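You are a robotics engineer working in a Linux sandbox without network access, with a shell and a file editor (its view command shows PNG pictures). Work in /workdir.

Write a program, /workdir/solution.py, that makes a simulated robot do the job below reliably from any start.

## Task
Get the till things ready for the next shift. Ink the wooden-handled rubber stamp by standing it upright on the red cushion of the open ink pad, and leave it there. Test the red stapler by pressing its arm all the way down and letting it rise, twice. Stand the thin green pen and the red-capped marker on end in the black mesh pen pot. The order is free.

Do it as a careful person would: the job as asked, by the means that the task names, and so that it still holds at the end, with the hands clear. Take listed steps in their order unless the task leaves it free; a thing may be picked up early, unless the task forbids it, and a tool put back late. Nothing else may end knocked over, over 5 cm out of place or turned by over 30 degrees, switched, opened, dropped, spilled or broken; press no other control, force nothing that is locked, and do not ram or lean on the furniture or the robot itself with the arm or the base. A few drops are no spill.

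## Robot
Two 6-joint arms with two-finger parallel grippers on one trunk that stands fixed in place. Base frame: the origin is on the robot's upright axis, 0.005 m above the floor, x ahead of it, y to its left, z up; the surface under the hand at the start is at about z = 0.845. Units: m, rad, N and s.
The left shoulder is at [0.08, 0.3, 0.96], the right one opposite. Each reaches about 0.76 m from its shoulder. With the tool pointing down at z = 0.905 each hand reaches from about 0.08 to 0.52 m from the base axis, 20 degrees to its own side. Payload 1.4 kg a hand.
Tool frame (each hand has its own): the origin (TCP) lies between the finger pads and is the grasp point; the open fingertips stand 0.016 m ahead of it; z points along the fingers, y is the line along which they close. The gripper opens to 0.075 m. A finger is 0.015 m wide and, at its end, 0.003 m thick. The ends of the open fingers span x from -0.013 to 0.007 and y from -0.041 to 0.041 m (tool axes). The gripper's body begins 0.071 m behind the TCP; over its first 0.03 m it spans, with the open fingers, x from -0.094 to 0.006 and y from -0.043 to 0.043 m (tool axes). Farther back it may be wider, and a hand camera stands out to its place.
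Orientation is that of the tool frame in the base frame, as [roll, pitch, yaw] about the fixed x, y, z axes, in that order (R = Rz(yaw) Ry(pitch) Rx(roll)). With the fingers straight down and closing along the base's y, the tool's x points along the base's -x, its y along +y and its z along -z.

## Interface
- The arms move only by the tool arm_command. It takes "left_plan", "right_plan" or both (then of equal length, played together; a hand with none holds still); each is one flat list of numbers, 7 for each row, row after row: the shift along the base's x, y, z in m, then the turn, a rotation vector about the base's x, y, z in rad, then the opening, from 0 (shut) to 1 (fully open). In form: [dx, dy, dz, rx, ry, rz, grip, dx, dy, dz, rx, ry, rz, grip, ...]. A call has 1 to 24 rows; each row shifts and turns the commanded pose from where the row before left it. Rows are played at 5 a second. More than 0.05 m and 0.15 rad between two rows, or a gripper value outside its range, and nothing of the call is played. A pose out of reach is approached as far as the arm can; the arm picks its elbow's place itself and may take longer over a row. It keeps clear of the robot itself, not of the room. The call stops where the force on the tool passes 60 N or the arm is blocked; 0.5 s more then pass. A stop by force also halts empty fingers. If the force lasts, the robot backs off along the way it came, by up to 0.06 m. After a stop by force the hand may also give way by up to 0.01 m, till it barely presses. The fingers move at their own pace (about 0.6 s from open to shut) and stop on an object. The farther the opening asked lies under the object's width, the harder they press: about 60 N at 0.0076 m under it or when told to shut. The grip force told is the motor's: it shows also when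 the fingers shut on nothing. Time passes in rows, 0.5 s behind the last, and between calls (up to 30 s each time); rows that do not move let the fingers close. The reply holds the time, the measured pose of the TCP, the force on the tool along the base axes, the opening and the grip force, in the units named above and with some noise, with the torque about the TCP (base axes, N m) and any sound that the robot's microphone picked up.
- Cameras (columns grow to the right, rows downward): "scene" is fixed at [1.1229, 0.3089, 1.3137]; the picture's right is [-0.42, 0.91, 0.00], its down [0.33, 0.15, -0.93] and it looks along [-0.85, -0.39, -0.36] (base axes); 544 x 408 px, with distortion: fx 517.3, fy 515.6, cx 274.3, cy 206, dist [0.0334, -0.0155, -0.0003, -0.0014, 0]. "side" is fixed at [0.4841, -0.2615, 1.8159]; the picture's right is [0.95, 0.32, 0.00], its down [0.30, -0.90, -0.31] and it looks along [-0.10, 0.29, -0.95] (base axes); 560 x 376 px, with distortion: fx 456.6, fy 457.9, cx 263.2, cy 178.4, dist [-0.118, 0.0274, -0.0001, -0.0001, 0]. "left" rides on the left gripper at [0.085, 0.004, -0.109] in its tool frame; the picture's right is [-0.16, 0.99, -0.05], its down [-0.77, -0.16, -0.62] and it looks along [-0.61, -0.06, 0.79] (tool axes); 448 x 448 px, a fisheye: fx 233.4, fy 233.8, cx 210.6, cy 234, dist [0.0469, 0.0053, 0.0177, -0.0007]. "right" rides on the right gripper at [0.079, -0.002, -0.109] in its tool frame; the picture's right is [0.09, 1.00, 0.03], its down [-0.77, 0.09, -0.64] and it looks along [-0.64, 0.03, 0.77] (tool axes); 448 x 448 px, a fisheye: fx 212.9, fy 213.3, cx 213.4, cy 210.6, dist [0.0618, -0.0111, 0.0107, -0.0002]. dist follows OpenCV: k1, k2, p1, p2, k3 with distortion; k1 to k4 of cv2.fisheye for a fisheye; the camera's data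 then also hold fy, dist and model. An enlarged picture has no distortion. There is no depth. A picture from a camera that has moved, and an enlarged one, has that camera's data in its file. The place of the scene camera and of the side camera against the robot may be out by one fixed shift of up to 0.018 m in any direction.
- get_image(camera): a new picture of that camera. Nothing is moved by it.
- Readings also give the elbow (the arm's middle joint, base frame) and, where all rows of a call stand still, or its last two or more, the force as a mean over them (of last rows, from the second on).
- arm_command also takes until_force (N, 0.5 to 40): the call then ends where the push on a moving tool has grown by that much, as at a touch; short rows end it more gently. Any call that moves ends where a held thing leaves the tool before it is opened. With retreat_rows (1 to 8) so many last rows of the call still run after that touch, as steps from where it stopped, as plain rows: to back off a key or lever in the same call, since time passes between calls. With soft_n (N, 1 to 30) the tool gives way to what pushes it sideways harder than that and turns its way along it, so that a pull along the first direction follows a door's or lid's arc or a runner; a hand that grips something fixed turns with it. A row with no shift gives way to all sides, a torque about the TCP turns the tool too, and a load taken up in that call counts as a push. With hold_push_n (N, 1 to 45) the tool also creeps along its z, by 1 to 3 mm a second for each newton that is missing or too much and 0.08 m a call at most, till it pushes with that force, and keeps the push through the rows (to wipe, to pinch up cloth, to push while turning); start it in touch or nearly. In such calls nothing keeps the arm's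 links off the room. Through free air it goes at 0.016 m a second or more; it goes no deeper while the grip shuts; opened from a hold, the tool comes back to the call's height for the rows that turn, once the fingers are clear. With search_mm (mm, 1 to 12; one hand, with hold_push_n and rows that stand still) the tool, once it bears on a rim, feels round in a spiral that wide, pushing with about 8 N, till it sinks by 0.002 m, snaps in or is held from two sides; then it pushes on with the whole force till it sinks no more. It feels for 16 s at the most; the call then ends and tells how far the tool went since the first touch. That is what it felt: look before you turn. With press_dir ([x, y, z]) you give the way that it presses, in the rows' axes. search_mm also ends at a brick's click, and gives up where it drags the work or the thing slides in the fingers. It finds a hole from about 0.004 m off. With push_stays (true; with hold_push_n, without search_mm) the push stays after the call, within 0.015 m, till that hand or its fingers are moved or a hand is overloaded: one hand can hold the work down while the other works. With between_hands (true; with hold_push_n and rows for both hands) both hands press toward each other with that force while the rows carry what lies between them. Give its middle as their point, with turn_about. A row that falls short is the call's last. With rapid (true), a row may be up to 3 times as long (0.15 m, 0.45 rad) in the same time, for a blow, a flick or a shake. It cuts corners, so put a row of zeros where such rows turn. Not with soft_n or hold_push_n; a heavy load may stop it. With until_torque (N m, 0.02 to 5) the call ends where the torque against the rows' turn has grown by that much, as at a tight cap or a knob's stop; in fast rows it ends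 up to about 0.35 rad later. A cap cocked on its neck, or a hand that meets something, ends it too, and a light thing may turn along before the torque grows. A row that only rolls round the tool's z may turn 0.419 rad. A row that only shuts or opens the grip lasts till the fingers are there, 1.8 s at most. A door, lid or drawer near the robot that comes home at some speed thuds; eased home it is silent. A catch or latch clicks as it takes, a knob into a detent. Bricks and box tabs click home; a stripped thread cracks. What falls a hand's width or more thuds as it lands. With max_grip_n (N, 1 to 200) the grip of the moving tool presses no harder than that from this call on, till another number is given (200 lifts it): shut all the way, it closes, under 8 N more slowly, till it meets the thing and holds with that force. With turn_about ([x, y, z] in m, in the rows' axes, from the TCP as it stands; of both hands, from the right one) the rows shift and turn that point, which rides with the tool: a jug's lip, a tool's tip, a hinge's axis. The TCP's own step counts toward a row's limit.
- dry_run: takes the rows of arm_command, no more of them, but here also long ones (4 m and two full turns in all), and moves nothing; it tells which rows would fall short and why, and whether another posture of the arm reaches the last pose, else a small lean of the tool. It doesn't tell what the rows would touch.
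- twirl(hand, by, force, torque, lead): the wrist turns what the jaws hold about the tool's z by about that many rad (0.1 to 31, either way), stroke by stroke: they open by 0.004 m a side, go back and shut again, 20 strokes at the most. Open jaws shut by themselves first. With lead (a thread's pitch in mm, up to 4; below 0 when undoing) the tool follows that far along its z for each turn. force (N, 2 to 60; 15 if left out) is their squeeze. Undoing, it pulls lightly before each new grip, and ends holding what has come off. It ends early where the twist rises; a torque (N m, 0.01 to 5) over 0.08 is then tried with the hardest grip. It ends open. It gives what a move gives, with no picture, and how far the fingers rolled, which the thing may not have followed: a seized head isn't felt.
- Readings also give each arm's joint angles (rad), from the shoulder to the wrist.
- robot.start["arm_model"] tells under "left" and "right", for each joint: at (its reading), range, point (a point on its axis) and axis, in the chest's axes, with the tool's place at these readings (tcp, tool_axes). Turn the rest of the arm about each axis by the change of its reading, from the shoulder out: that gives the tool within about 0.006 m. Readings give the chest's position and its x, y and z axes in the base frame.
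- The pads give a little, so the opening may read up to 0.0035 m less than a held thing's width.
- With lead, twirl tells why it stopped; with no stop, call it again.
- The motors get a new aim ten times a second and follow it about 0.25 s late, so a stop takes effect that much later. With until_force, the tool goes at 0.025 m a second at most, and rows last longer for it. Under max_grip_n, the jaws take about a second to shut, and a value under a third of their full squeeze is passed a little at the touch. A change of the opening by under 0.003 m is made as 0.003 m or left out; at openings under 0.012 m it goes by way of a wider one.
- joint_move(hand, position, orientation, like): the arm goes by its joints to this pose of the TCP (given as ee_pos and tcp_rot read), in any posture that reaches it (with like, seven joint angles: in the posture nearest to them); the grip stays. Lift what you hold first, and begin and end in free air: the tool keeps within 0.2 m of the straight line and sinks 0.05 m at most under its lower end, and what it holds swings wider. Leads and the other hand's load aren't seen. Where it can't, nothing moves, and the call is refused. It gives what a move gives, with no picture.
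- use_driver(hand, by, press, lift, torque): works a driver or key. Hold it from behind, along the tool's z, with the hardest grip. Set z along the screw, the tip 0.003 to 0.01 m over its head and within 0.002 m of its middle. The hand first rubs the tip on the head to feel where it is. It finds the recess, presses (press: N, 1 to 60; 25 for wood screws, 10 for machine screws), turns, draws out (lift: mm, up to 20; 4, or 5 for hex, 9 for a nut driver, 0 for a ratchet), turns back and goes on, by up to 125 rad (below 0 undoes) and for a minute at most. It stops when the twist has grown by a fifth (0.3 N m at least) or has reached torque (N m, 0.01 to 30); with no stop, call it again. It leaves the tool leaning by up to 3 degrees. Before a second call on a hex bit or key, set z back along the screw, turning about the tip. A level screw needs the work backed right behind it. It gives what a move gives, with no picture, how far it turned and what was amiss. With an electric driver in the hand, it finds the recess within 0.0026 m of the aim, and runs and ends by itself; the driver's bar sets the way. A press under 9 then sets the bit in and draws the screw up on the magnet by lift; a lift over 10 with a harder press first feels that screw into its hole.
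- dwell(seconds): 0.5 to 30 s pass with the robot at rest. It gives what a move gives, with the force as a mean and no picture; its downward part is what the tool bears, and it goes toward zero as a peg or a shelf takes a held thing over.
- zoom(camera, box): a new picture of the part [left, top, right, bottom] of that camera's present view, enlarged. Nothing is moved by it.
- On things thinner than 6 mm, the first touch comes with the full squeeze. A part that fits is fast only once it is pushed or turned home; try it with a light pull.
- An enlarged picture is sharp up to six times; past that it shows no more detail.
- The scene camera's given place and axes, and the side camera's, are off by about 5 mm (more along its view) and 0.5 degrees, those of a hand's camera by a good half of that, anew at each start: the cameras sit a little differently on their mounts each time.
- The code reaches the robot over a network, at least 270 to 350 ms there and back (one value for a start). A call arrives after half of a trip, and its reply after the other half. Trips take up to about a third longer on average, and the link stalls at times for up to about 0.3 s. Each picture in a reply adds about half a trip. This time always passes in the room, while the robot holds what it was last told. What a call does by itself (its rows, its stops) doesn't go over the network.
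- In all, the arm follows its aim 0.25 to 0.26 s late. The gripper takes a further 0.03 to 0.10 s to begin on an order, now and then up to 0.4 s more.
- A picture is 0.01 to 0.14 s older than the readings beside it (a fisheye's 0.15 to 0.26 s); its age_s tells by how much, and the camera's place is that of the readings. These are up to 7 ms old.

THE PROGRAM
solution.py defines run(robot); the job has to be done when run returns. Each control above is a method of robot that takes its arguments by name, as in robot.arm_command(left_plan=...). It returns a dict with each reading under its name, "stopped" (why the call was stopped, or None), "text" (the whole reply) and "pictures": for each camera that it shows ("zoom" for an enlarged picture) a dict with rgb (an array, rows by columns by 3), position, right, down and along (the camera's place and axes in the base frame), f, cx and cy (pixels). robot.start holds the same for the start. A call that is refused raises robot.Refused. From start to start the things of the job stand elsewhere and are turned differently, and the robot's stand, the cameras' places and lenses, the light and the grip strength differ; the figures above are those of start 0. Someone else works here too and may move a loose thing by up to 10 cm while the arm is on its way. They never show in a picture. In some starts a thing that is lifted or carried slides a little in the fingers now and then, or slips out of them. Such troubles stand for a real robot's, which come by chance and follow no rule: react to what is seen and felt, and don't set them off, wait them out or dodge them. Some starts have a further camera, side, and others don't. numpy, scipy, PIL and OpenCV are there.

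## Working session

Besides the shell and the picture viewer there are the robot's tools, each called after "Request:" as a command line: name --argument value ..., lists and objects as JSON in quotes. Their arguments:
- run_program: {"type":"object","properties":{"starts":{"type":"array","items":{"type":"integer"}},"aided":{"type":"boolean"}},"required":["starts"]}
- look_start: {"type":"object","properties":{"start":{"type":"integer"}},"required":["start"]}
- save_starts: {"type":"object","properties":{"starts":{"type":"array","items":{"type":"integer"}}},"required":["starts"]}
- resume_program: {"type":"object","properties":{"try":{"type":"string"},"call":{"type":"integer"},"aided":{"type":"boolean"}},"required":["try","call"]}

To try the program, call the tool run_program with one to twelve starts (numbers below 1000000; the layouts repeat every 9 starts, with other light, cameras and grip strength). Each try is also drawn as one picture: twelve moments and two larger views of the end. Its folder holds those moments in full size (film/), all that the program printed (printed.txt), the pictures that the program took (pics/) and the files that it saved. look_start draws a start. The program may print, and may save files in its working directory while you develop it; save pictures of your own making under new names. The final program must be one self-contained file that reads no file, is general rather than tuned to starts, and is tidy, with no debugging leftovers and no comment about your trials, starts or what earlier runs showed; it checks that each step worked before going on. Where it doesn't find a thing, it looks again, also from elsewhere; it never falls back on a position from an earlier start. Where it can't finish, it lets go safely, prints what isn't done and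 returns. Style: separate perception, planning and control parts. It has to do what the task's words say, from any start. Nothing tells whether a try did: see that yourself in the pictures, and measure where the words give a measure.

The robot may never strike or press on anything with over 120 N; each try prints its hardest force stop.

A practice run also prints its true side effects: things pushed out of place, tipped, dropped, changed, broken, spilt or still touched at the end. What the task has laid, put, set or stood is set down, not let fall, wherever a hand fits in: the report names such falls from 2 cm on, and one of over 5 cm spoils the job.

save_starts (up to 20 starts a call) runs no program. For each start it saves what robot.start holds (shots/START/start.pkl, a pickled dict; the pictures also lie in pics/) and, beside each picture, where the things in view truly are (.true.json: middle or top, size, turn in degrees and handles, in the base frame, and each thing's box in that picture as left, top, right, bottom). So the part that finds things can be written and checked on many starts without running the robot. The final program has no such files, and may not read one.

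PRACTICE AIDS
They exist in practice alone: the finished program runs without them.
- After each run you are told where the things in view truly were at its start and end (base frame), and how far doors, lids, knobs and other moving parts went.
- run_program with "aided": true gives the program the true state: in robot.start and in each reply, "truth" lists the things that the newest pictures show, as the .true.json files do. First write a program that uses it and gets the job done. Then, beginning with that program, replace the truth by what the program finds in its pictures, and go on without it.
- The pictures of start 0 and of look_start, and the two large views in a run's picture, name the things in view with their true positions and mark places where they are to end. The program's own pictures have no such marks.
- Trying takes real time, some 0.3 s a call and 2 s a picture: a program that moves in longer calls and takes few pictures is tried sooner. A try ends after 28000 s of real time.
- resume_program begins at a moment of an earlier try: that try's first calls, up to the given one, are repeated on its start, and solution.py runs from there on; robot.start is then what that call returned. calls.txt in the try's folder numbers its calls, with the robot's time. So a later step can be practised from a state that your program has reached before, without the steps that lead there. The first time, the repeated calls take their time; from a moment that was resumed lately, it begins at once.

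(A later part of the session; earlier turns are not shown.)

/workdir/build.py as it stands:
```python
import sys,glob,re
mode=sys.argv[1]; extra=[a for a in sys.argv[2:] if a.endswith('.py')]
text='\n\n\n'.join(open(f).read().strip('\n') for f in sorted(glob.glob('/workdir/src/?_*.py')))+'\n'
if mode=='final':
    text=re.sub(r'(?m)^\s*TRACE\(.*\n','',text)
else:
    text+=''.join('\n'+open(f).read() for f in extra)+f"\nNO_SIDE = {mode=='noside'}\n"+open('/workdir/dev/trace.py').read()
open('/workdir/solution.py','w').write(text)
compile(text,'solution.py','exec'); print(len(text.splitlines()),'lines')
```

Request:
run_program --starts '[300,301,302,303,304,305,306,307,308,309,310,311]'

```text
start 300: the program ran to its end; ended at 544 s after 368 calls; force stops 0; side effects: none; picture: runs/028_start300/film.png
truly, at the start (base frame, m): rubber stamp middle [0.643, 0.101, 0.88], turned -75.0 degrees; ink pad top [0.608, 0.235, 0.855], turned -106.0 degrees; pen middle [0.517, -0.031, 0.846], turned -89.0 degrees; pen pot middle [0.662, -0.148, 0.888], turned -101.0 degrees; stapler arm middle [0.484, 0.075, 0.885], turned to -0.0 degrees (shut 0.0, open 9.0); marker pen middle [0.527, -0.142, 0.85], turned -17.0 degrees; stapled receipt bundle middle [0.506, -0.436, 0.857], turned -73.0 degrees; clear plastic box middle [0.529, -0.499, 0.882], turned -70.0 degrees; front blue clip middle [0.424, -0.538, 0.896], turned to 160.0 degrees (shut 0.0, open 160.0); ink pad middle [0.643, 0.225, 0.849], turned -106.0 degrees; stapler middle [0.483, 0.074, 0.859], turned 18.0 degrees; back blue clip middle [0.634, -0.461, 0.896], turned to 160.0 degrees (shut 0.0, open 160.0); binder clip middle [0.761, 0.059, 0.849], turned -61.0 degrees
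truly, at the end (base frame, m): rubber stamp middle [0.6, 0.235, 0.894], turned -115.0 degrees; ink pad top [0.608, 0.235, 0.855], turned -106.0 degrees; pen middle [0.668, -0.151, 0.901], turned -4.0 degrees; pen pot middle [0.662, -0.148, 0.888], turned -101.0 degrees; stapler arm middle [0.484, 0.075, 0.885], turned to -0.0 degrees (shut 0.0, open 9.0); marker pen middle [0.665, -0.13, 0.909], turned 51.0 degrees; stapled receipt bundle middle [0.506, -0.436, 0.857], turned -73.0 degrees; front blue clip middle [0.424, -0.538, 0.896], turned to 160.0 degrees (shut 0.0, open 160.0); clear plastic box middle [0.529, -0.499, 0.882], turned -70.0 degrees; back blue clip middle [0.634, -0.461, 0.896], turned to 160.0 degrees (shut 0.0, open 160.0); ink pad middle [0.643, 0.225, 0.849], turned -106.0 degrees; stapler middle [0.483, 0.075, 0.859], turned 18.0 degrees
truly, parts that move: stapler arm turns from 0 (shut) to 9 (open) degrees: -0 at the start, -0 to 9 on the way, -0 at the end; front blue clip turns from 0 (shut) to 160 (open) degrees: 160 at the start, 160 to 160 on the way, 160 at the end; back blue clip turns from 0 (shut) to 160 (open) degrees: 160 at the start, 160 to 160 on the way, 160 at the end; printer feed button slides from 0 (shut) to 3 (open) mm: -0 at the start, -0 to -0 on the way, -0 at the end; left bar cupboard door turns from 0 (shut) to 108 (open) degrees: 0 at the start, 0 to 0 on the way, 0 at the end
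All done.

start 301: the program ran to its end; ended at 522 s after 358 calls; force stops 0; side effects: none; picture: runs/028_start301/film.png
truly, at the start (base frame, m): rubber stamp middle [0.594, -0.117, 0.889], turned -110.0 degrees; ink pad top [0.529, 0.058, 0.864], turned -81.0 degrees; pen middle [0.445, -0.161, 0.855], turned -85.0 degrees; pen pot middle [0.595, -0.313, 0.9], turned -86.0 degrees; stapler arm middle [0.463, -0.038, 0.888], turned to -0.0 degrees (shut 0.0, open 9.0); marker pen middle [0.424, -0.303, 0.859], turned 5.0 degrees; stapler middle [0.461, -0.038, 0.865], turned -22.0 degrees; ink pad middle [0.565, 0.063, 0.858], turned -81.0 degrees; stapled receipt bundle middle [0.443, -0.6, 0.865], turned -129.0 degrees; front blue clip middle [0.312, -0.589, 0.905], turned to 160.0 degrees (shut 0.0, open 160.0); voucher card middle [0.734, -0.197, 0.85], turned -109.0 degrees; clear plastic box middle [0.403, -0.654, 0.891], turned -126.0 degrees; back blue clip middle [0.494, -0.719, 0.905], turned to 160.0 degrees (shut 0.0, open 160.0); place mat middle [0.804, 0.44, 0.851], its own corners [[0.67, 0.681, 0.852], [0.637, 0.24, 0.852], [0.932, 0.206, 0.852], [0.965, 0.647, 0.854]], 100% lying open; binder clip middle [0.804, -0.113, 0.858], turned -110.0 degrees
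truly, at the end (base frame, m): rubber stamp middle [0.531, 0.062, 0.903], turned -81.0 degrees; ink pad top [0.533, 0.061, 0.864], turned -82.0 degrees; pen middle [0.617, -0.312, 0.923], turned 1.0 degrees; pen pot middle [0.595, -0.313, 0.9], turned -87.0 degrees; stapler arm middle [0.463, -0.038, 0.888], turned to -0.0 degrees (shut 0.0, open 9.0); marker pen middle [0.595, -0.335, 0.923], turned -11.0 degrees; front blue clip middle [0.312, -0.589, 0.905], turned to 160.0 degrees (shut 0.0, open 160.0); stapled receipt bundle middle [0.443, -0.6, 0.865], turned -129.0 degrees; stapler middle [0.462, -0.038, 0.865], turned -22.0 degrees; ink pad middle [0.568, 0.066, 0.858], turned -82.0 degrees; clear plastic box middle [0.403, -0.654, 0.891], turned -126.0 degrees; voucher card middle [0.734, -0.197, 0.85], turned -109.0 degrees
truly, parts that move: stapler arm turns from 0 (shut) to 9 (open) degrees: -0 at the start, -0 to 9 on the way, -0 at the end; front blue clip turns from 0 (shut) to 160 (open) degrees: 160 at the start, 160 to 160 on the way, 160 at the end; back blue clip turns from 0 (shut) to 160 (open) degrees: 160 at the start, 160 to 160 on the way, 160 at the end; printer feed button slides from 0 (shut) to 3 (open) mm: -0 at the start, -0 to -0 on the way, -0 at the end; left bar cupboard door turns from 0 (shut) to 108 (open) degrees: 0 at the start, 0 to 0 on the way, 0 at the end
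All done.

start 302: the program ran to its end; ended at 641 s after 396 calls; force stops 0; side effects: none; picture: runs/028_start302/film.png
truly, at the start (base frame, m): rubber stamp middle [0.545, 0.019, 0.888], turned -92.0 degrees; ink pad top [0.512, 0.196, 0.863], turned -91.0 degrees; pen middle [0.421, -0.075, 0.854], turned -104.0 degrees; pen pot middle [0.577, -0.184, 0.9], turned -102.0 degrees; stapler arm middle [0.41, 0.113, 0.888], turned to -0.0 degrees (shut 0.0, open 9.0); marker pen middle [0.42, -0.181, 0.858], turned 1.0 degrees; front blue clip middle [0.385, -0.416, 0.904], turned to 160.0 degrees (shut 0.0, open 160.0); ink pad middle [0.548, 0.195, 0.857], turned -91.0 degrees; stapled receipt bundle middle [0.503, -0.474, 0.864], turned -150.0 degrees; stapler middle [0.409, 0.114, 0.864], turned -44.0 degrees; clear plastic box middle [0.446, -0.51, 0.89], turned -147.0 degrees; back blue clip middle [0.507, -0.604, 0.904], turned to 160.0 degrees (shut 0.0, open 160.0); voucher card middle [0.681, -0.148, 0.849], turned -54.0 degrees; binder clip middle [0.731, 0.042, 0.858], turned -65.0 degrees; place mat middle [0.709, 0.582, 0.851], its own corners [[0.551, 0.807, 0.851], [0.566, 0.365, 0.852], [0.862, 0.363, 0.851], [0.847, 0.805, 0.853]], 100% lying open; printer feed button middle [0.834, 0.202, 0.937], slid to -0.0 (shut 0.0, open 0.003)
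truly, at the end (base frame, m): rubber stamp middle [0.514, 0.197, 0.902], turned -91.0 degrees; ink pad top [0.512, 0.196, 0.863], turned -91.0 degrees; pen middle [0.581, -0.178, 0.914], turned -172.0 degrees; pen pot middle [0.577, -0.184, 0.9], turned -102.0 degrees; stapler arm middle [0.41, 0.113, 0.888], turned to -0.0 degrees (shut 0.0, open 9.0); marker pen middle [0.563, -0.189, 0.92], turned 169.0 degrees; front blue clip middle [0.385, -0.416, 0.904], turned to 160.0 degrees (shut 0.0, open 160.0); clear plastic box middle [0.446, -0.51, 0.89], turned -147.0 degrees; stapled receipt bundle middle [0.503, -0.474, 0.864], turned -150.0 degrees; ink pad middle [0.548, 0.195, 0.857], turned -91.0 degrees; stapler middle [0.409, 0.114, 0.864], turned -44.0 degrees; back blue clip middle [0.507, -0.604, 0.904], turned to 160.0 degrees (shut 0.0, open 160.0); voucher card middle [0.681, -0.148, 0.849], turned -54.0 degrees
truly, parts that move: stapler arm turns from 0 (shut) to 9 (open) degrees: -0 at the start, -0 to 9 on the way, -0 at the end; front blue clip turns from 0 (shut) to 160 (open) degrees: 160 at the start, 160 to 160 on the way, 160 at the end; back blue clip turns from 0 (shut) to 160 (open) degrees: 160 at the start, 160 to 160 on the way, 160 at the end; printer feed button slides from 0 (shut) to 3 (open) mm: -0 at the start, -0 to -0 on the way, -0 at the end
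Setback in standing the marker in the pot: the marker is no longer where it was
All done.

start 303: the program ran to its end; ended at 706 s after 463 calls; force stops 0; side effects: none; picture: runs/028_start303/film.png
truly, at the start (base frame, m): rubber stamp middle [0.677, 0.038, 0.882], turned -76.0 degrees; ink pad top [0.577, 0.198, 0.857], turned -105.0 degrees; pen middle [0.51, -0.029, 0.848], turned -106.0 degrees; pen pot middle [0.673, -0.171, 0.894], turned -80.0 degrees; stapler arm middle [0.504, 0.09, 0.886], turned to -0.0 degrees (shut 0.0, open 9.0); marker pen middle [0.515, -0.161, 0.852], turned 4.0 degrees; stapled receipt bundle middle [0.532, -0.454, 0.858], turned -91.0 degrees; front blue clip middle [0.422, -0.525, 0.898], turned to 160.0 degrees (shut 0.0, open 160.0); ink pad middle [0.612, 0.189, 0.851], turned -105.0 degrees; stapler middle [0.502, 0.09, 0.86], turned -1.0 degrees; clear plastic box middle [0.534, -0.521, 0.884], turned -88.0 degrees; back blue clip middle [0.645, -0.516, 0.898], turned to 160.0 degrees (shut 0.0, open 160.0)
truly, at the end (base frame, m): rubber stamp middle [0.581, 0.199, 0.896], turned -106.0 degrees; ink pad top [0.577, 0.198, 0.857], turned -105.0 degrees; pen middle [0.667, -0.173, 0.908], turned -169.0 degrees; pen pot middle [0.672, -0.171, 0.894], turned -80.0 degrees; stapler arm middle [0.504, 0.09, 0.886], turned to -0.0 degrees (shut 0.0, open 9.0); marker pen middle [0.679, -0.147, 0.917], turned 39.0 degrees; front blue clip middle [0.422, -0.525, 0.898], turned to 160.0 degrees (shut 0.0, open 160.0); stapled receipt bundle middle [0.532, -0.454, 0.858], turned -91.0 degrees; clear plastic box middle [0.534, -0.521, 0.884], turned -88.0 degrees; ink pad middle [0.612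, 0.189, 0.851], turned -105.0 degrees; stapler middle [0.502, 0.09, 0.86], turned -1.0 degrees; back blue clip middle [0.645, -0.516, 0.898], turned to 160.0 degrees (shut 0.0, open 160.0)
truly, parts that move: stapler arm turns from 0 (shut) to 9 (open) degrees: -0 at the start, -0 to 9 on the way, -0 at the end; front blue clip turns from 0 (shut) to 160 (open) degrees: 160 at the start, 160 to 160 on the way, 160 at the end; back blue clip turns from 0 (shut) to 160 (open) degrees: 160 at the start, 160 to 160 on the way, 160 at the end; printer feed button slides from 0 (shut) to 3 (open) mm: -0 at the start, -0 to -0 on the way, -0 at the end; left bar cupboard door turns from 0 (shut) to 108 (open) degrees: 0 at the start, 0 to 0 on the way, 0 at the end
Setback in standing the pen in the pot: the pen is no longer where it was
All done.

start 304: the program ran to its end; ended at 1022 s after 661 calls; force stops 0; side effects: none; picture: runs/028_start304/film.png
truly, at the start (base frame, m): rubber stamp middle [0.665, 0.028, 0.899], turned -105.0 degrees; ink pad top [0.569, 0.185, 0.874], turned -72.0 degrees; pen middle [0.519, -0.059, 0.865], turned -92.0 degrees; pen pot middle [0.665, -0.194, 0.908], turned -81.0 degrees; stapler arm middle [0.473, 0.056, 0.9], turned to -0.0 degrees (shut 0.0, open 9.0); marker pen middle [0.526, -0.182, 0.869], turned -5.0 degrees; ink pad middle [0.604, 0.196, 0.868], turned -72.0 degrees; stapler middle [0.472, 0.055, 0.875], turned 62.0 degrees; front blue clip middle [0.524, -0.507, 0.915], turned to 160.0 degrees (shut 0.0, open 160.0); stapled receipt bundle middle [0.652, -0.479, 0.875], turned -112.0 degrees; clear plastic box middle [0.629, -0.543, 0.901], turned -109.0 degrees; back blue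 clip middle [0.735, -0.579, 0.915], turned to 160.0 degrees (shut 0.0, open 160.0)
truly, at the end (base frame, m): rubber stamp middle [0.577, 0.184, 0.913], turned -86.0 degrees; ink pad top [0.569, 0.185, 0.874], turned -72.0 degrees; pen middle [0.671, -0.194, 0.921], turned -172.0 degrees; pen pot middle [0.666, -0.194, 0.908], turned -81.0 degrees; stapler arm middle [0.473, 0.056, 0.9], turned to -0.0 degrees (shut 0.0, open 9.0); marker pen middle [0.668, -0.17, 0.93], turned -107.0 degrees; front blue clip middle [0.524, -0.507, 0.915], turned to 160.0 degrees (shut 0.0, open 160.0); ink pad middle [0.604, 0.196, 0.868], turned -72.0 degrees; stapler middle [0.473, 0.055, 0.875], turned 63.0 degrees; stapled receipt bundle middle [0.652, -0.479, 0.875], turned -112.0 degrees; clear plastic box middle [0.629, -0.543, 0.901], turned -109.0 degrees
truly, parts that move: stapler arm turns from 0 (shut) to 9 (open) degrees: -0 at the start, -0 to 9 on the way, -0 at the end; front blue clip turns from 0 (shut) to 160 (open) degrees: 160 at the start, 160 to 160 on the way, 160 at the end; back blue clip turns from 0 (shut) to 160 (open) degrees: 160 at the start, 160 to 160 on the way, 160 at the end; printer feed button slides from 0 (shut) to 3 (open) mm: -0 at the start, -0 to -0 on the way, -0 at the end; left bar cupboard door turns from 0 (shut) to 108 (open) degrees: 0 at the start, 0 to 0 on the way, 0 at the end
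Setback in pressing the stapler twice: stopped in row 2 (left hand): the arm was blocked (hand on something outside); the commanded pose is now the measured one
Setback in pressing the stapler twice: stopped in row 2 (right hand): the arm was blocked (hand on something outside); the commanded pose is now the measured one
Setback in pressing the stapler twice: stopped in row 2 (left hand): the arm was blocked (hand on something outside); the commanded pose is now the measured one
Setback in pressing the stapler twice: stopped in row 2 (right hand): the arm was blocked (hand on something outside); the commanded pose is now the measured one
Setback in standing the pen in the pot: stopped in row 13 (right hand): the held thing left the tool; the commanded pose is now the measured one
All done.

start 305: the program ran to its end; ended at 636 s after 434 calls; force stops 0; side effects: none; picture: runs/028_start305/film.png
truly, at the start (base frame, m): rubber stamp middle [0.596, -0.013, 0.887], turned -101.0 degrees; ink pad top [0.551, 0.132, 0.862], turned -78.0 degrees; pen middle [0.449, -0.062, 0.853], turned -106.0 degrees; pen pot middle [0.586, -0.205, 0.899], turned -100.0 degrees; stapler arm middle [0.41, 0.058, 0.887], turned to -0.0 degrees (shut 0.0, open 9.0); marker pen middle [0.442, -0.191, 0.858], turned 1.0 degrees; stapled receipt bundle middle [0.418, -0.497, 0.864], turned -54.0 degrees; stapler middle [0.409, 0.057, 0.864], turned 37.0 degrees; back blue clip middle [0.547, -0.48, 0.903], turned to 160.0 degrees (shut 0.0, open 160.0); ink pad middle [0.586, 0.139, 0.856], turned -78.0 degrees; clear plastic box middle [0.46, -0.55, 0.889], turned -51.0 degrees; front blue clip middle [0.372, -0.62, 0.903], turned to 160.0 degrees (shut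 0.0, open 160.0); voucher card middle [0.72, -0.17, 0.849], turned -80.0 degrees
truly, at the end (base frame, m): rubber stamp middle [0.551, 0.133, 0.901], turned -77.0 degrees; ink pad top [0.551, 0.132, 0.862], turned -78.0 degrees; pen middle [0.593, -0.21, 0.913], turned -3.0 degrees; pen pot middle [0.586, -0.205, 0.899], turned -100.0 degrees; stapler arm middle [0.41, 0.058, 0.887], turned to -0.0 degrees (shut 0.0, open 9.0); marker pen middle [0.595, -0.19, 0.923], turned 4.0 degrees; stapled receipt bundle middle [0.418, -0.497, 0.864], turned -54.0 degrees; back blue clip middle [0.547, -0.48, 0.903], turned to 160.0 degrees (shut 0.0, open 160.0); clear plastic box middle [0.46, -0.55, 0.889], turned -51.0 degrees; stapler middle [0.409, 0.057, 0.864], turned 37.0 degrees; front blue clip middle [0.372, -0.62, 0.903], turned to 160.0 degrees (shut 0.0, open 160.0); ink pad middle [0.586, 0.139, 0.856], turned -78.0 degrees; voucher card middle [0.72, -0.17, 0.849], turned -80.0 degrees
truly, parts that move: stapler arm turns from 0 (shut) to 9 (open) degrees: -0 at the start, -0 to 9 on the way, -0 at the end; back blue clip turns from 0 (shut) to 160 (open) degrees: 160 at the start, 160 to 160 on the way, 160 at the end; front blue clip turns from 0 (shut) to 160 (open) degrees: 160 at the start, 160 to 160 on the way, 160 at the end; printer feed button slides from 0 (shut) to 3 (open) mm: -0 at the start, -0 to -0 on the way, -0 at the end; left bar cupboard door turns from 0 (shut) to 108 (open) degrees: 0 at the start, 0 to 0 on the way, 0 at the end
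Setback in standing the pen in the pot: the pen does not show in the fingers
All done.

start 306: the program ran to its end; ended at 547 s after 361 calls; force stops 0; side effects: none; picture: runs/028_start306/film.png
truly, at the start (base frame, m): rubber stamp middle [0.62, 0.058, 0.884], turned -76.0 degrees; ink pad top [0.53, 0.216, 0.859], turned -105.0 degrees; pen middle [0.455, -0.028, 0.85], turned -82.0 degrees; pen pot middle [0.613, -0.167, 0.894], turned -99.0 degrees; stapler arm middle [0.42, 0.125, 0.889], turned to -0.0 degrees (shut 0.0, open 9.0); marker pen middle [0.447, -0.15, 0.854], turned -22.0 degrees; front blue clip middle [0.378, -0.41, 0.9], turned to 160.0 degrees (shut 0.0, open 160.0); ink pad middle [0.565, 0.207, 0.853], turned -105.0 degrees; stapler middle [0.419, 0.125, 0.862], turned -21.0 degrees; stapled receipt bundle middle [0.505, -0.442, 0.86], turned -138.0 degrees; clear plastic box middle [0.457, -0.489, 0.886], turned -135.0 degrees; back blue clip middle [0.536, -0.568, 0.9], turned to 160.0 degrees (shut 0.0, open 160.0); binder clip middle [0.735, 0.024, 0.86], turned -10.0 degrees
truly, at the end (base frame, m): rubber stamp middle [0.537, 0.217, 0.898], turned -105.0 degrees; ink pad top [0.53, 0.216, 0.859], turned -105.0 degrees; pen middle [0.619, -0.168, 0.908], turned 0.0 degrees; pen pot middle [0.613, -0.167, 0.894], turned -99.0 degrees; stapler arm middle [0.421, 0.125, 0.889], turned to -0.0 degrees (shut 0.0, open 9.0); marker pen middle [0.614, -0.147, 0.916], turned 26.0 degrees; front blue clip middle [0.378, -0.41, 0.9], turned to 160.0 degrees (shut 0.0, open 160.0); clear plastic box middle [0.457, -0.489, 0.886], turned -135.0 degrees; stapled receipt bundle middle [0.505, -0.442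, 0.86], turned -138.0 degrees; ink pad middle [0.565, 0.207, 0.853], turned -105.0 degrees; stapler middle [0.419, 0.125, 0.862], turned -21.0 degrees; back blue clip middle [0.536, -0.568, 0.9], turned to 160.0 degrees (shut 0.0, open 160.0)
truly, parts that move: stapler arm turns from 0 (shut) to 9 (open) degrees: -0 at the start, -0 to 9 on the way, -0 at the end; front blue clip turns from 0 (shut) to 160 (open) degrees: 160 at the start, 160 to 160 on the way, 160 at the end; back blue clip turns from 0 (shut) to 160 (open) degrees: 160 at the start, 160 to 160 on the way, 160 at the end; printer feed button slides from 0 (shut) to 3 (open) mm: -0 at the start, -0 to -0 on the way, -0 at the end; left bar cupboard door turns from 0 (shut) to 108 (open) degrees: 0 at the start, 0 to 0 on the way, 0 at the end
All done.

start 307: the program ran to its end; ended at 539 s after 366 calls; force stops 0; side effects: none; picture: runs/028_start307/film.png
truly, at the start (base frame, m): rubber stamp middle [0.652, 0.029, 0.893], turned -93.0 degrees; ink pad top [0.572, 0.156, 0.868], turned -70.0 degrees; pen middle [0.52, -0.081, 0.859], turned -97.0 degrees; pen pot middle [0.681, -0.198, 0.904], turned -97.0 degrees; stapler arm middle [0.455, 0.0, 0.896], turned to -0.0 degrees (shut 0.0, open 9.0); marker pen middle [0.501, -0.207, 0.863], turned 24.0 degrees; front blue clip middle [0.507, -0.502, 0.909], turned to 160.0 degrees (shut 0.0, open 160.0); ink pad middle [0.606, 0.168, 0.862], turned -70.0 degrees; stapled receipt bundle middle [0.633, -0.466, 0.869], turned -107.0 degrees; stapler middle [0.454, -0.002, 0.87], turned 65.0 degrees; clear plastic box middle [0.615, -0.53, 0.895], turned -104.0 degrees; back blue clip middle [0.723, -0.558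, 0.909], turned to 160.0 degrees (shut 0.0, open 160.0); place mat middle [0.727, 0.596, 0.855], its own corners [[0.547, 0.805, 0.856], [0.606, 0.366, 0.857], [0.901, 0.394, 0.856], [0.842, 0.832, 0.858]], 100% lying open
truly, at the end (base frame, m): rubber stamp middle [0.577, 0.155, 0.907], turned -70.0 degrees; ink pad top [0.572, 0.156, 0.868], turned -70.0 degrees; pen middle [0.703, -0.203, 0.927], turned -9.0 degrees; pen pot middle [0.682, -0.197, 0.904], turned -97.0 degrees; stapler arm middle [0.455, 0.0, 0.896], turned to -0.0 degrees (shut 0.0, open 9.0); marker pen middle [0.689, -0.174, 0.928], turned 8.0 degrees; front blue clip middle [0.507, -0.502, 0.909], turned to 160.0 degrees (shut 0.0, open 160.0); ink pad middle [0.606, 0.168, 0.862], turned -70.0 degrees; stapled receipt bundle middle [0.633, -0.466, 0.869], turned -107.0 degrees; clear plastic box middle [0.615, -0.53, 0.895], turned -104.0 degrees; stapler middle [0.454, -0.002, 0.87], turned 65.0 degrees
truly, parts that move: stapler arm turns from 0 (shut) to 9 (open) degrees: -0 at the start, -0 to 9 on the way, -0 at the end; front blue clip turns from 0 (shut) to 160 (open) degrees: 160 at the start, 160 to 160 on the way, 160 at the end; back blue clip turns from 0 (shut) to 160 (open) degrees: 160 at the start, 160 to 160 on the way, 160 at the end; printer feed button slides from 0 (shut) to 3 (open) mm: -0 at the start, -0 to -0 on the way, -0 at the end; left bar cupboard door turns from 0 (shut) to 108 (open) degrees: 0 at the start, 0 to 0 on the way, 0 at the end
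All done.

start 308: the program ran to its end; ended at 541 s after 377 calls; force stops 0; side effects: none; picture: runs/028_start308/film.png
truly, at the start (base frame, m): rubber stamp middle [0.653, 0.047, 0.879], turned -83.0 degrees; ink pad top [0.556, 0.188, 0.854], turned -79.0 degrees; pen middle [0.53, -0.048, 0.845], turned -88.0 degrees; pen pot middle [0.671, -0.162, 0.889], turned -70.0 degrees; stapler arm middle [0.456, 0.092, 0.883], turned to -0.0 degrees (shut 0.0, open 9.0); marker pen middle [0.514, -0.182, 0.849], turned 12.0 degrees; front blue clip middle [0.453, -0.479, 0.895], turned to 160.0 degrees (shut 0.0, open 160.0); ink pad middle [0.591, 0.195, 0.848], turned -79.0 degrees; stapler middle [0.455, 0.092, 0.857], turned -8.0 degrees; stapled receipt bundle middle [0.584, -0.467, 0.856], turned -119.0 degrees; clear plastic box middle [0.554, -0.527, 0.881], turned -116.0 degrees; back blue clip middle [0.655, -0.575, 0.895], turned to 160.0 degrees (shut 0.0, open 160.0)
truly, at the end (base frame, m): rubber stamp middle [0.558, 0.19, 0.894], turned -79.0 degrees; ink pad top [0.556, 0.188, 0.855], turned -79.0 degrees; pen middle [0.676, -0.166, 0.902], turned -10.0 degrees; pen pot middle [0.671, -0.162, 0.889], turned -70.0 degrees; stapler arm middle [0.456, 0.092, 0.883], turned to -0.0 degrees (shut 0.0, open 9.0); marker pen middle [0.68, -0.142, 0.911], turned -15.0 degrees; front blue clip middle [0.453, -0.479, 0.895], turned to 160.0 degrees (shut 0.0, open 160.0); ink pad middle [0.591, 0.195, 0.849], turned -79.0 degrees; stapled receipt bundle middle [0.584, -0.467, 0.856], turned -119.0 degrees; stapler middle [0.455, 0.092, 0.857], turned -8.0 degrees; clear plastic box middle [0.554, -0.527, 0.881], turned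 -116.0 degrees; back blue clip middle [0.655, -0.575, 0.895], turned to 160.0 degrees (shut 0.0, open 160.0)
truly, parts that move: stapler arm turns from 0 (shut) to 9 (open) degrees: -0 at the start, -0 to 9 on the way, -0 at the end; front blue clip turns from 0 (shut) to 160 (open) degrees: 160 at the start, 160 to 160 on the way, 160 at the end; back blue clip turns from 0 (shut) to 160 (open) degrees: 160 at the start, 160 to 160 on the way, 160 at the end; printer feed button slides from 0 (shut) to 3 (open) mm: -0 at the start, -0 to -0 on the way, -0 at the end; left bar cupboard door turns from 0 (shut) to 108 (open) degrees: 0 at the start, 0 to 0 on the way, 0 at the end
All done.

start 309: the program ran to its end; ended at 601 s after 388 calls; force stops 0; side effects: none; picture: runs/028_start309/film.png
truly, at the start (base frame, m): rubber stamp middle [0.643, 0.101, 0.88], turned -75.0 degrees; ink pad top [0.608, 0.235, 0.855], turned -106.0 degrees; pen middle [0.517, -0.031, 0.846], turned -89.0 degrees; pen pot middle [0.662, -0.148, 0.888], turned -101.0 degrees; stapler arm middle [0.484, 0.075, 0.885], turned to -0.0 degrees (shut 0.0, open 9.0); marker pen middle [0.527, -0.142, 0.85], turned -17.0 degrees; stapled receipt bundle middle [0.506, -0.436, 0.857], turned -73.0 degrees; clear plastic box middle [0.529, -0.499, 0.882], turned -70.0 degrees; front blue clip middle [0.424, -0.538, 0.896], turned to 160.0 degrees (shut 0.0, open 160.0); ink pad middle [0.643, 0.225, 0.849], turned -106.0 degrees; stapler middle [0.483, 0.074, 0.859], turned 18.0 degrees; back blue clip middle [0.634, -0.461, 0.896], turned to 160.0 degrees (shut 0.0, open 160.0); binder clip middle [0.761, 0.059, 0.849], turned -61.0 degrees
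truly, at the end (base frame, m): rubber stamp middle [0.607, 0.236, 0.894], turned -108.0 degrees; ink pad top [0.608, 0.235, 0.855], turned -106.0 degrees; pen middle [0.668, -0.152, 0.901], turned -4.0 degrees; pen pot middle [0.662, -0.148, 0.888], turned -101.0 degrees; stapler arm middle [0.484, 0.075, 0.885], turned to -0.0 degrees (shut 0.0, open 9.0); marker pen middle [0.67, -0.125, 0.909], turned 38.0 degrees; stapled receipt bundle middle [0.506, -0.436, 0.857], turned -73.0 degrees; front blue clip middle [0.424, -0.538, 0.896], turned to 160.0 degrees (shut 0.0, open 160.0); clear plastic box middle [0.529, -0.499, 0.882], turned -70.0 degrees; back blue clip middle [0.634, -0.461, 0.896], turned to 160.0 degrees (shut 0.0, open 160.0); ink pad middle [0.643, 0.225, 0.849], turned -106.0 degrees; stapler middle [0.483, 0.075, 0.859], turned 18.0 degrees
truly, parts that move: stapler arm turns from 0 (shut) to 9 (open) degrees: -0 at the start, -0 to 9 on the way, -0 at the end; front blue clip turns from 0 (shut) to 160 (open) degrees: 160 at the start, 160 to 160 on the way, 160 at the end; back blue clip turns from 0 (shut) to 160 (open) degrees: 160 at the start, 160 to 160 on the way, 160 at the end; printer feed button slides from 0 (shut) to 3 (open) mm: -0 at the start, -0 to -0 on the way, -0 at the end; left bar cupboard door turns from 0 (shut) to 108 (open) degrees: 0 at the start, 0 to 0 on the way, 0 at the end
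Setback in standing the marker in the pot: the marker is no longer where it was
All done.

start 310: the program ran to its end; ended at 561 s after 365 calls; force stops 0; side effects: none; picture: runs/028_start310/film.png
truly, at the start (base frame, m): rubber stamp middle [0.594, -0.117, 0.889], turned -110.0 degrees; ink pad top [0.529, 0.058, 0.864], turned -81.0 degrees; pen middle [0.445, -0.161, 0.855], turned -85.0 degrees; pen pot middle [0.595, -0.313, 0.9], turned -86.0 degrees; stapler arm middle [0.463, -0.038, 0.888], turned to -0.0 degrees (shut 0.0, open 9.0); marker pen middle [0.424, -0.303, 0.859], turned 5.0 degrees; stapler middle [0.461, -0.038, 0.865], turned -22.0 degrees; ink pad middle [0.565, 0.063, 0.858], turned -81.0 degrees; stapled receipt bundle middle [0.443, -0.6, 0.865], turned -129.0 degrees; front blue clip middle [0.312, -0.589, 0.905], turned to 160.0 degrees (shut 0.0, open 160.0); voucher card middle [0.734, -0.197, 0.85], turned -109.0 degrees; clear plastic box middle [0.403, -0.654, 0.891], turned -126.0 degrees; back blue clip middle [0.494, -0.719, 0.905], turned to 160.0 degrees (shut 0.0, open 160.0); place mat middle [0.804, 0.44, 0.851], its own corners [[0.67, 0.681, 0.852], [0.637, 0.24, 0.852], [0.932, 0.206, 0.852], [0.965, 0.647, 0.854]], 100% lying open; binder clip middle [0.804, -0.113, 0.858], turned -110.0 degrees
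truly, at the end (base frame, m): rubber stamp middle [0.529, 0.061, 0.903], turned -82.0 degrees; ink pad top [0.529, 0.058, 0.864], turned -81.0 degrees; pen middle [0.602, -0.315, 0.915], turned -41.0 degrees; pen pot middle [0.596, -0.313, 0.9], turned -87.0 degrees; stapler arm middle [0.462, -0.038, 0.888], turned to -0.0 degrees (shut 0.0, open 9.0); marker pen middle [0.588, -0.333, 0.923], turned -36.0 degrees; front blue clip middle [0.312, -0.589, 0.905], turned to 160.0 degrees (shut 0.0, open 160.0); stapled receipt bundle middle [0.443, -0.6, 0.865], turned -129.0 degrees; stapler middle [0.461, -0.038, 0.865], turned -22.0 degrees; clear plastic box middle [0.403, -0.654, 0.891], turned -126.0 degrees; ink pad middle [0.565, 0.063, 0.858], turned -81.0 degrees; voucher card middle [0.734, -0.197, 0.85], turned -109.0 degrees
truly, parts that move: stapler arm turns from 0 (shut) to 9 (open) degrees: -0 at the start, -0 to 9 on the way, -0 at the end; front blue clip turns from 0 (shut) to 160 (open) degrees: 160 at the start, 160 to 160 on the way, 160 at the end; back blue clip turns from 0 (shut) to 160 (open) degrees: 160 at the start, 160 to 160 on the way, 160 at the end; printer feed button slides from 0 (shut) to 3 (open) mm: -0 at the start, -0 to -0 on the way, -0 at the end; left bar cupboard door turns from 0 (shut) to 108 (open) degrees: 0 at the start, 0 to 0 on the way, 0 at the end
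All done.

start 311: the program ran to its end; ended at 471 s after 309 calls; force stops 0; side effects: none; picture: runs/028_start311/film.png
truly, at the start (base frame, m): rubber stamp middle [0.545, 0.019, 0.888], turned -92.0 degrees; ink pad top [0.512, 0.196, 0.863], turned -91.0 degrees; pen middle [0.421, -0.075, 0.854], turned -104.0 degrees; pen pot middle [0.577, -0.184, 0.9], turned -102.0 degrees; stapler arm middle [0.41, 0.113, 0.888], turned to -0.0 degrees (shut 0.0, open 9.0); marker pen middle [0.42, -0.181, 0.858], turned 1.0 degrees; front blue clip middle [0.385, -0.416, 0.904], turned to 160.0 degrees (shut 0.0, open 160.0); ink pad middle [0.548, 0.195, 0.857], turned -91.0 degrees; stapled receipt bundle middle [0.503, -0.474, 0.864], turned -150.0 degrees; stapler middle [0.409, 0.114, 0.864], turned -44.0 degrees; clear plastic box middle [0.446, -0.51, 0.89], turned -147.0 degrees; voucher card middle [0.681, -0.148, 0.849], turned -54.0 degrees; back blue clip middle [0.507, -0.604, 0.904], turned to 160.0 degrees (shut 0.0, open 160.0); binder clip middle [0.731, 0.042, 0.858], turned -65.0 degrees; place mat middle [0.709, 0.582, 0.851], its own corners [[0.551, 0.807, 0.851], [0.566, 0.365, 0.852], [0.862, 0.363, 0.851], [0.847, 0.805, 0.853]], 100% lying open
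truly, at the end (base frame, m): rubber stamp middle [0.519, 0.195, 0.902], turned -91.0 degrees; ink pad top [0.512, 0.196, 0.863], turned -91.0 degrees; pen middle [0.582, -0.186, 0.913], turned 137.0 degrees; pen pot middle [0.578, -0.184, 0.9], turned -102.0 degrees; stapler arm middle [0.41, 0.113, 0.888], turned to -0.0 degrees (shut 0.0, open 9.0); marker pen middle [0.597, -0.168, 0.923], turned -51.0 degrees; front blue clip middle [0.385, -0.416, 0.904], turned to 160.0 degrees (shut 0.0, open 160.0); clear plastic box middle [0.446, -0.51, 0.89], turned -147.0 degrees; stapled receipt bundle middle [0.503, -0.474, 0.864], turned -150.0 degrees; ink pad middle [0.548, 0.195, 0.857], turned -91.0 degrees; stapler middle [0.409, 0.114, 0.864], turned -44.0 degrees; back blue clip middle [0.507, -0.604, 0.904], turned to 160.0 degrees (shut 0.0, open 160.0); voucher card middle [0.681, -0.148, 0.849], turned -54.0 degrees
truly, parts that move: stapler arm turns from 0 (shut) to 9 (open) degrees: -0 at the start, -0 to 9 on the way, -0 at the end; front blue clip turns from 0 (shut) to 160 (open) degrees: 160 at the start, 160 to 160 on the way, 160 at the end; back blue clip turns from 0 (shut) to 160 (open) degrees: 160 at the start, 160 to 160 on the way, 160 at the end; printer feed button slides from 0 (shut) to 3 (open) mm: -0 at the start, -0 to -0 on the way, -0 at the end
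All done.
```

```bash
cd /workdir && cat src/h_*.py; ls runs/028_start304; head -150 runs/028_start304/calls.txt | cut -c1-220
```

```text
# ======================================================================================================
# Control
# ======================================================================================================

ROWS = 24
ROW_SHIFT, ROW_TURN = 0.03, 0.11
FEEL_STEP = 0.005
PRESS_STEP = 5.0    # N


class Setback(Exception):
    """A step did not go as planned."""


class Mishap(Setback):
    """A setback that is no fault of the plan."""


class Arm:
    """Moves one arm.  The poses that it is given are true ones, as far as the belief knows its errors."""

    def __init__(self, robot, side, body, belief):
        self.robot, self.side, self.body, self.belief = robot, side, body, belief
        self.joints = np.array(robot.start[side + "_joint angles"])[body.real]
        self.opening = FULL_GAP
        self.pos, self.rot = body.tcp, body.tool
        self.lead = np.zeros(6)     # by how much the command has run ahead of the tool since that last moved freely
        self.read(robot.start)

    def read(self, reply):
        side = self.side
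        joints = np.array(reply[side + "_joint angles"])[self.body.real]
        self.belief.fade(side + " sag", np.exp(-np.linalg.norm(joints - self.joints) / 1.5), ARM_SAG)
        self.joints, self.gap, self.force = joints, reply[side + "_finger_gap"], reply[side + "_wrist_force"]
        pos, rot = np.array(reply[side + "_ee_pos"]), Rot.from_euler("xyz", reply[side + "_tcp_rot"]).as_matrix()
        self.lead -= np.append(pos - self.pos, turn_between(self.rot, rot))
        self.belief.readings[side] = self.pos, self.rot = pos, rot

    @property
    def holds(self):
        """Whether something keeps the fingers from shutting."""
        return self.opening == 0 and self.gap > 0.004

    def play(self, steps, **options):
        """Plays rows of shift and turn."""
        rows = [[*step, self.opening / FULL_GAP] for step in steps]
        self.lead += np.sum(steps, axis=0)
        for first in range(0, len(rows), ROWS):
            plan = {self.side + "_plan": [float(value) for row in rows[first:first + ROWS] for value in row]}
            reply = self.robot.arm_command(**plan, **options)
            self.read(reply)
            if reply["stopped"]:
                raise (Mishap if "held thing" in reply["stopped"] else Setback)(reply["stopped"])

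    def grip(self, opening, force=40):
        self.opening = min(opening, FULL_GAP)
        self.play([np.zeros(6)] * 2, max_grip_n=force)

    def follow(self, postures, pace):
        """Goes from posture to posture, evenly in all joints."""
        pos, rot = self.body.forward(np.vstack([np.linspace(a, b, 300) for a, b in zip(postures, postures[1:])]))
        shifts = np.linalg.norm(np.diff(pos, axis=0), axis=1)
        turns = Rot.from_matrix(rot[1:] @ np.swapaxes(rot[:-1], 1, 2)).magnitude()
        run = np.append(0, np.cumsum(np.maximum(shifts / ROW_SHIFT, turns / ROW_TURN)))
        speeds = np.ones(int(run[-1] / pace) + 3)
        speeds[[0, -1]] = 0.35
        stations = np.searchsorted(run, run[-1] * np.cumsum(speeds) / speeds.sum()).clip(0, len(run) - 1)
        poses = [(self.pos, self.rot), *zip(pos[stations], rot[stations])]
        self.play([[*(b[0] - a[0]), *turn_between(a[1], b[1])] for a, b in zip(poses, poses[1:])])

    def shift(self, way, twist=(0, 0, 0), stride=0.012):
        count = 1 + int(max(np.linalg.norm(way) / stride, np.linalg.norm(twist) / ROW_TURN))
        self.play([np.append(way, twist) / count] * count)

    def error(self, pos, rot):
        """The shift and the turn that are left to a pose."""
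        pos, rot = self.belief.as_read(self.side, pos, rot)
        return pos - self.pos, turn_between(self.rot, rot)

    def is_at(self, pos, rot, distance, angle=None):
        way, twist = self.error(pos, rot)
        return np.linalg.norm(way) < distance and np.linalg.norm(twist) < (angle or 0.008 + 8 * distance)

    def move(self, pos, rot, tolerance=0.002):
        """Goes straight to a pose in free air, and makes up for what the soft joints fall short."""
        for _ in range(4):
            if not self.is_at(pos, rot, tolerance):
                self.shift(*self.error(pos, rot))

    def push(self, pos, rot, force):
        """Winds the joints up so that the tool, stopped at a pose as read, pushes with that force and not askew."""
        pos, rot = self.body.forward(self.body.aim(pos, rot, force))
        self.shift(pos - self.pos - self.lead[:3], turn_between(self.rot, rot) - self.lead[3:])

    def touch(self, pos, rot, way, beyond):
        """Goes along `way` to a pose and at most that far past it, till the tool stops following.

        Gives how far short of the pose it ends.  The joints stick for some millimetres even in free air, so
        only a halt over several steps counts as a touch.
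        """
        self.lead[:] = 0
        halted_at, lag = self.pos, 0.0
        for _ in range(50):
            error, twist = self.error(pos, rot)
            left = error @ way
            aside = error - left * way
            if lag > (0.019 if left > 0.002 else 0.014):
                self.shift(-self.lead[:3], -self.lead[3:])
                return left
            if lag:
                give = (self.body.forward(self.body.aim(self.pos, self.rot, way))[0] - self.pos) @ way
                lag += FEEL_STEP
                self.push(self.pos + aside, turn(twist) @ self.rot, way * (self.lead[:3] @ way + FEEL_STEP) / give)
            elif left < -beyond:
                return left
            else:
                lag = np.clip(left - 0.004, FEEL_STEP, 0.014)
                steer = 0.7 * (np.linalg.norm(aside) > 0.0015 or np.linalg.norm(twist) > 0.02)
                self.shift(lag * way + steer * aside, steer * twist, stride=0.008)
            TRACE("step", left * 1000, lag * 1000, (self.pos - halted_at) @ way * 1000, aside * 1000, self.force)
            advance = (self.pos - halted_at) @ way
            if advance > 0.001 + 0.12 * lag:
                self.lead[:] = 0
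                halted_at, lag = self.pos, 0.0
            elif advance < 0:
                halted_at = self.pos
        raise Setback("the arm does not follow")

    def press(self, travel):
        """Pushes down what the tool touches till it has given about `travel` and gives no more, then lifts off.

        Tells whether it got there.
        """
        start, rot, depths = self.pos, self.rot, [0.0]

        def bottomed(count):
            return (len(depths) > count and 0.8 * travel < depths[-1 - count] < 2.5 * travel
                    and abs(depths[-1] - depths[-1 - count]) < 0.00035 * PRESS_STEP * count)

        try:
            while not bottomed(2) and len(depths) < 16 and np.linalg.norm(self.force) < HARDEST_PUSH:
                self.push(start - depths[-1] * UP, rot, -len(depths) * PRESS_STEP * UP)
                depths.append(start[2] - self.pos[2])
                TRACE("press", PRESS_STEP * (len(depths) - 1), (self.pos - start) * 1000, self.force)
                if np.linalg.norm((self.pos - start) * FLAT) > 0.022:
                    return False
            return bottomed(1)
        finally:
            for step in range(len(depths) - 4, 0, -2):
                self.push(start - depths[step] * UP, rot, -step * PRESS_STEP * UP)
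            self.push(start + 0.016 * UP, rot, 0 * UP)
            self.move(*self.belief.as_true(self.side, start + 0.014 * UP, rot), tolerance=0.004)
calls.txt
film
film.png
pics
printed.txt
solution.py
1 1.8 s arm_command
2 3.7 s arm_command
3 6.3 s arm_command
4 9.1 s arm_command
5 9.4 s get_image
6 9.9 s get_image
7 10.5 s get_image
8 11.3 s get_image
9 14.0 s zoom
10 14.7 s zoom
11 21.1 s zoom
12 21.7 s zoom
13 28.9 s zoom
14 29.5 s zoom
15 33.9 s zoom
16 34.5 s zoom
17 40.2 s zoom
18 40.7 s zoom
19 43.9 s zoom
20 44.4 s zoom
21 47.4 s arm_command
22 49.7 s arm_command
23 53.5 s arm_command
24 53.9 s get_image
25 54.9 s zoom
26 55.5 s zoom
27 59.2 s arm_command
28 60.9 s arm_command
29 61.5 s get_image
30 62.4 s zoom
31 62.9 s zoom
32 65.1 s arm_command
33 66.4 s arm_command
34 66.7 s get_image
35 67.7 s zoom
36 68.2 s zoom
37 70.1 s arm_command
38 71.4 s arm_command
39 72.8 s arm_command
40 74.1 s arm_command
41 75.4 s arm_command
42 76.9 s arm_command
43 78.4 s arm_command
44 79.9 s arm_command
45 81.1 s arm_command
46 82.4 s arm_command
47 84.2 s arm_command
48 86.4 s arm_command
49 88.3 s arm_command
50 90.1 s arm_command
51 92.0 s arm_command
52 95.8 s arm_command
53 97.0 s arm_command
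54 98.9 s arm_command
55 101.6 s arm_command
56 103.7 s arm_command
57 106.0 s arm_command
58 106.4 s get_image
59 106.9 s get_image
60 107.5 s get_image
61 108.5 s get_image
62 114.3 s arm_command
63 116.6 s arm_command
64 120.7 s arm_command
65 121.0 s get_image
66 121.9 s zoom
67 122.5 s zoom
68 126.2 s arm_command
69 127.9 s arm_command
70 128.2 s get_image
71 129.1 s zoom
72 129.7 s zoom
73 132.0 s arm_command
74 133.0 s arm_command
75 134.1 s arm_command
76 135.3 s arm_command
77 135.6 s get_image
78 136.4 s zoom
79 137.0 s zoom
80 138.9 s arm_command
81 139.9 s arm_command
82 141.4 s arm_command
83 143.0 s arm_command
84 144.5 s arm_command
85 146.0 s arm_command
86 147.5 s arm_command
87 149.0 s arm_command
88 150.4 s arm_command
89 151.9 s arm_command
90 153.9 s arm_command
91 156.7 s arm_command
92 158.6 s arm_command
93 160.5 s arm_command
94 161.9 s arm_command
95 165.8 s arm_command
96 166.8 s arm_command
97 168.8 s arm_command
98 172.1 s arm_command
99 174.6 s arm_command
100 176.9 s arm_command
101 177.3 s get_image
102 177.9 s get_image
103 178.4 s get_image
104 179.3 s get_image
105 184.9 s arm_command
106 187.2 s arm_command
107 191.6 s arm_command
108 191.9 s get_image
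109 192.9 s zoom
110 193.5 s zoom
111 197.0 s arm_command
112 198.8 s arm_command
113 199.1 s get_image
114 200.1 s zoom
115 200.6 s zoom
116 202.5 s arm_command
117 203.6 s arm_command
118 204.1 s get_image
119 205.0 s zoom
120 205.5 s zoom
121 207.5 s arm_command
122 208.6 s arm_command
123 210.2 s arm_command
124 211.7 s arm_command
125 213.0 s arm_command
126 214.3 s arm_command
127 215.6 s arm_command
128 216.9 s arm_command
129 218.4 s arm_command
130 219.9 s arm_command
131 221.2 s arm_command
132 223.0 s arm_command
133 225.5 s arm_command
134 227.3 s arm_command
135 229.2 s arm_command
136 231.3 s arm_command
137 235.5 s arm_command
138 236.8 s arm_command
139 237.9 s arm_command
140 239.8 s arm_command
141 243.1 s arm_command
142 245.2 s arm_command
143 247.6 s arm_command
144 248.0 s get_image
145 248.5 s get_image
146 249.1 s get_image
147 250.2 s get_image
148 255.8 s arm_command
149 258.2 s arm_command
150 263.4 s arm_command
```

View /workdir/runs/028_start304/film.png

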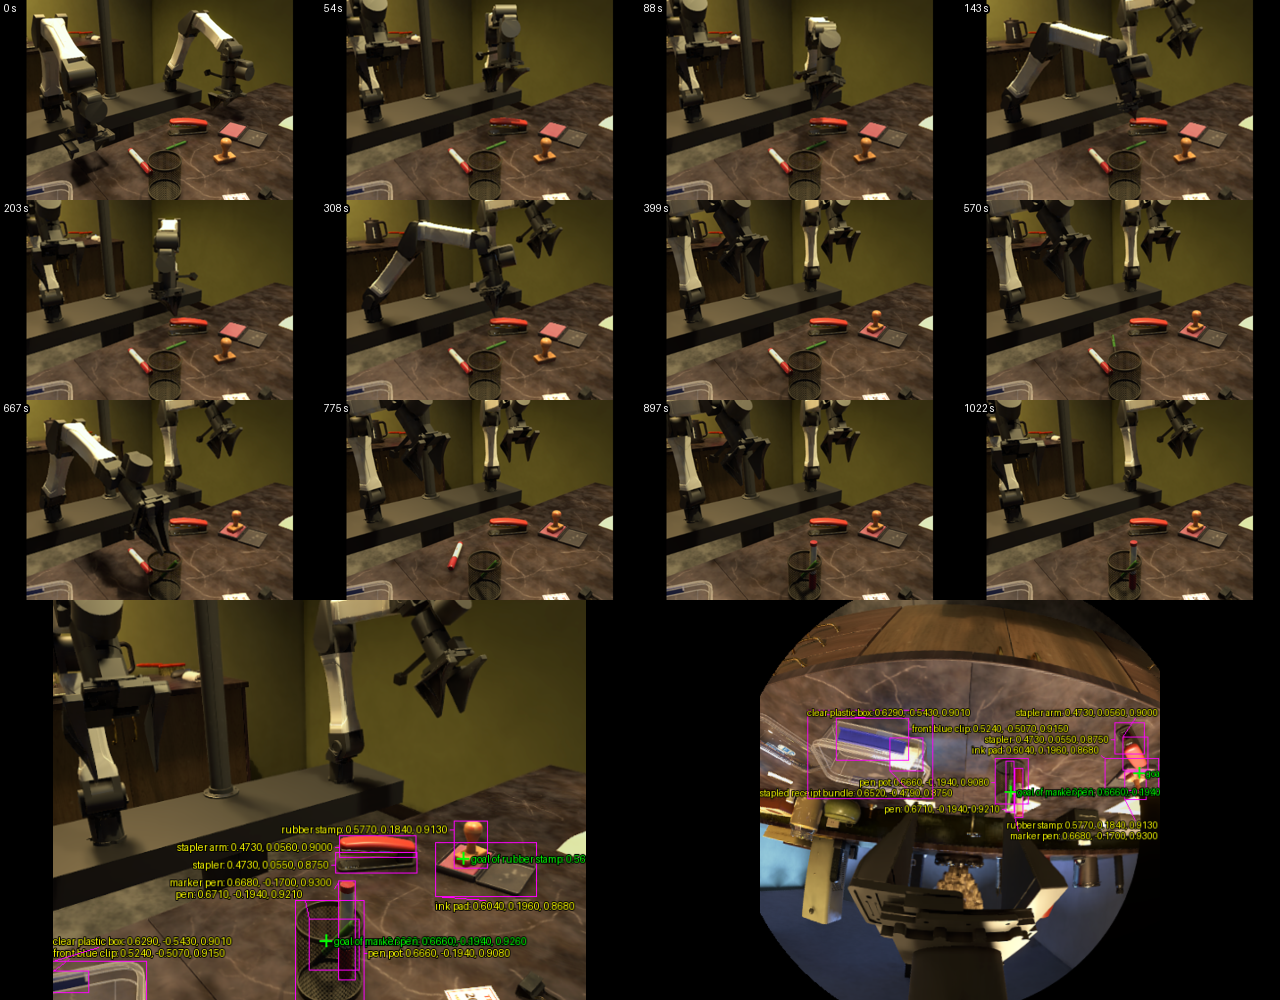

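```bash
cd /workdir && cp solution.py /tmp/final_028.py && python build.py dev && cat dev/calls.py dev/brief.sh && cat dev/ed.py
```

```text
1975 lines
"""calls.py RUN first last thing: readings and the thing's true place call by call."""
import pickle,sys,numpy as np
L=pickle.load(open(sys.argv[1]+'/log.pkl','rb'))
for i in range(int(sys.argv[2]),min(int(sys.argv[3])+1,len(L))):
    n,kw,r=L[i]
    if n!='arm_command': continue
    s='left' if 'left_plan' in kw else 'right'; rows=np.array(kw[s+'_plan']).reshape(-1,7)
    tr=[(t['centre'],t['yaw']) for nm in sys.argv[4:] for t in r.get('truth') or [] if t['name']==nm]
    print(i,s[0],len(rows),(rows[:,:3].sum(0)*1000).round(0),'g',rows[-1,6].round(2),r[s+'_ee_pos'],'gap',r[s+'_finger_gap'],'gf',r[s+'_gripper_force'],'F',r[s+'_wrist_force'],tr,'STOP' if r['stopped'] else '',[l for l in r['text'].split('\n') if 'sound' in l or 'heard' in l or 'thud' in l])
#!/bin/bash
for d in "$@"; do echo "== $d"; grep -v "  fit\|guess\|confirm\|path\|step\|press \|recheck [a-z]* 0.00\|load [a-z]* True\|in pot\|\] grasp" $d/trace.txt | cut -c1-150; done
def sub(f,a,b):
    import glob
    f=glob.glob('/workdir/src/'+f+'_*.py')[0] if len(f)==1 else f
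    s=open(f).read(); assert s.count(a)==1,(f,a,s.count(a)); open(f,'w').write(s.replace(a,b))
def between(f,a,b,new):
    import glob
    f=glob.glob('/workdir/src/'+f+'_*.py')[0] if len(f)==1 else f
    s=open(f).read(); assert s.count(a)==1,(f,a,s.count(a)); i=s.index(a); j=s.index(b,i+1) if b else len(s); open(f,'w').write(s[:i]+new+s[j:])
```

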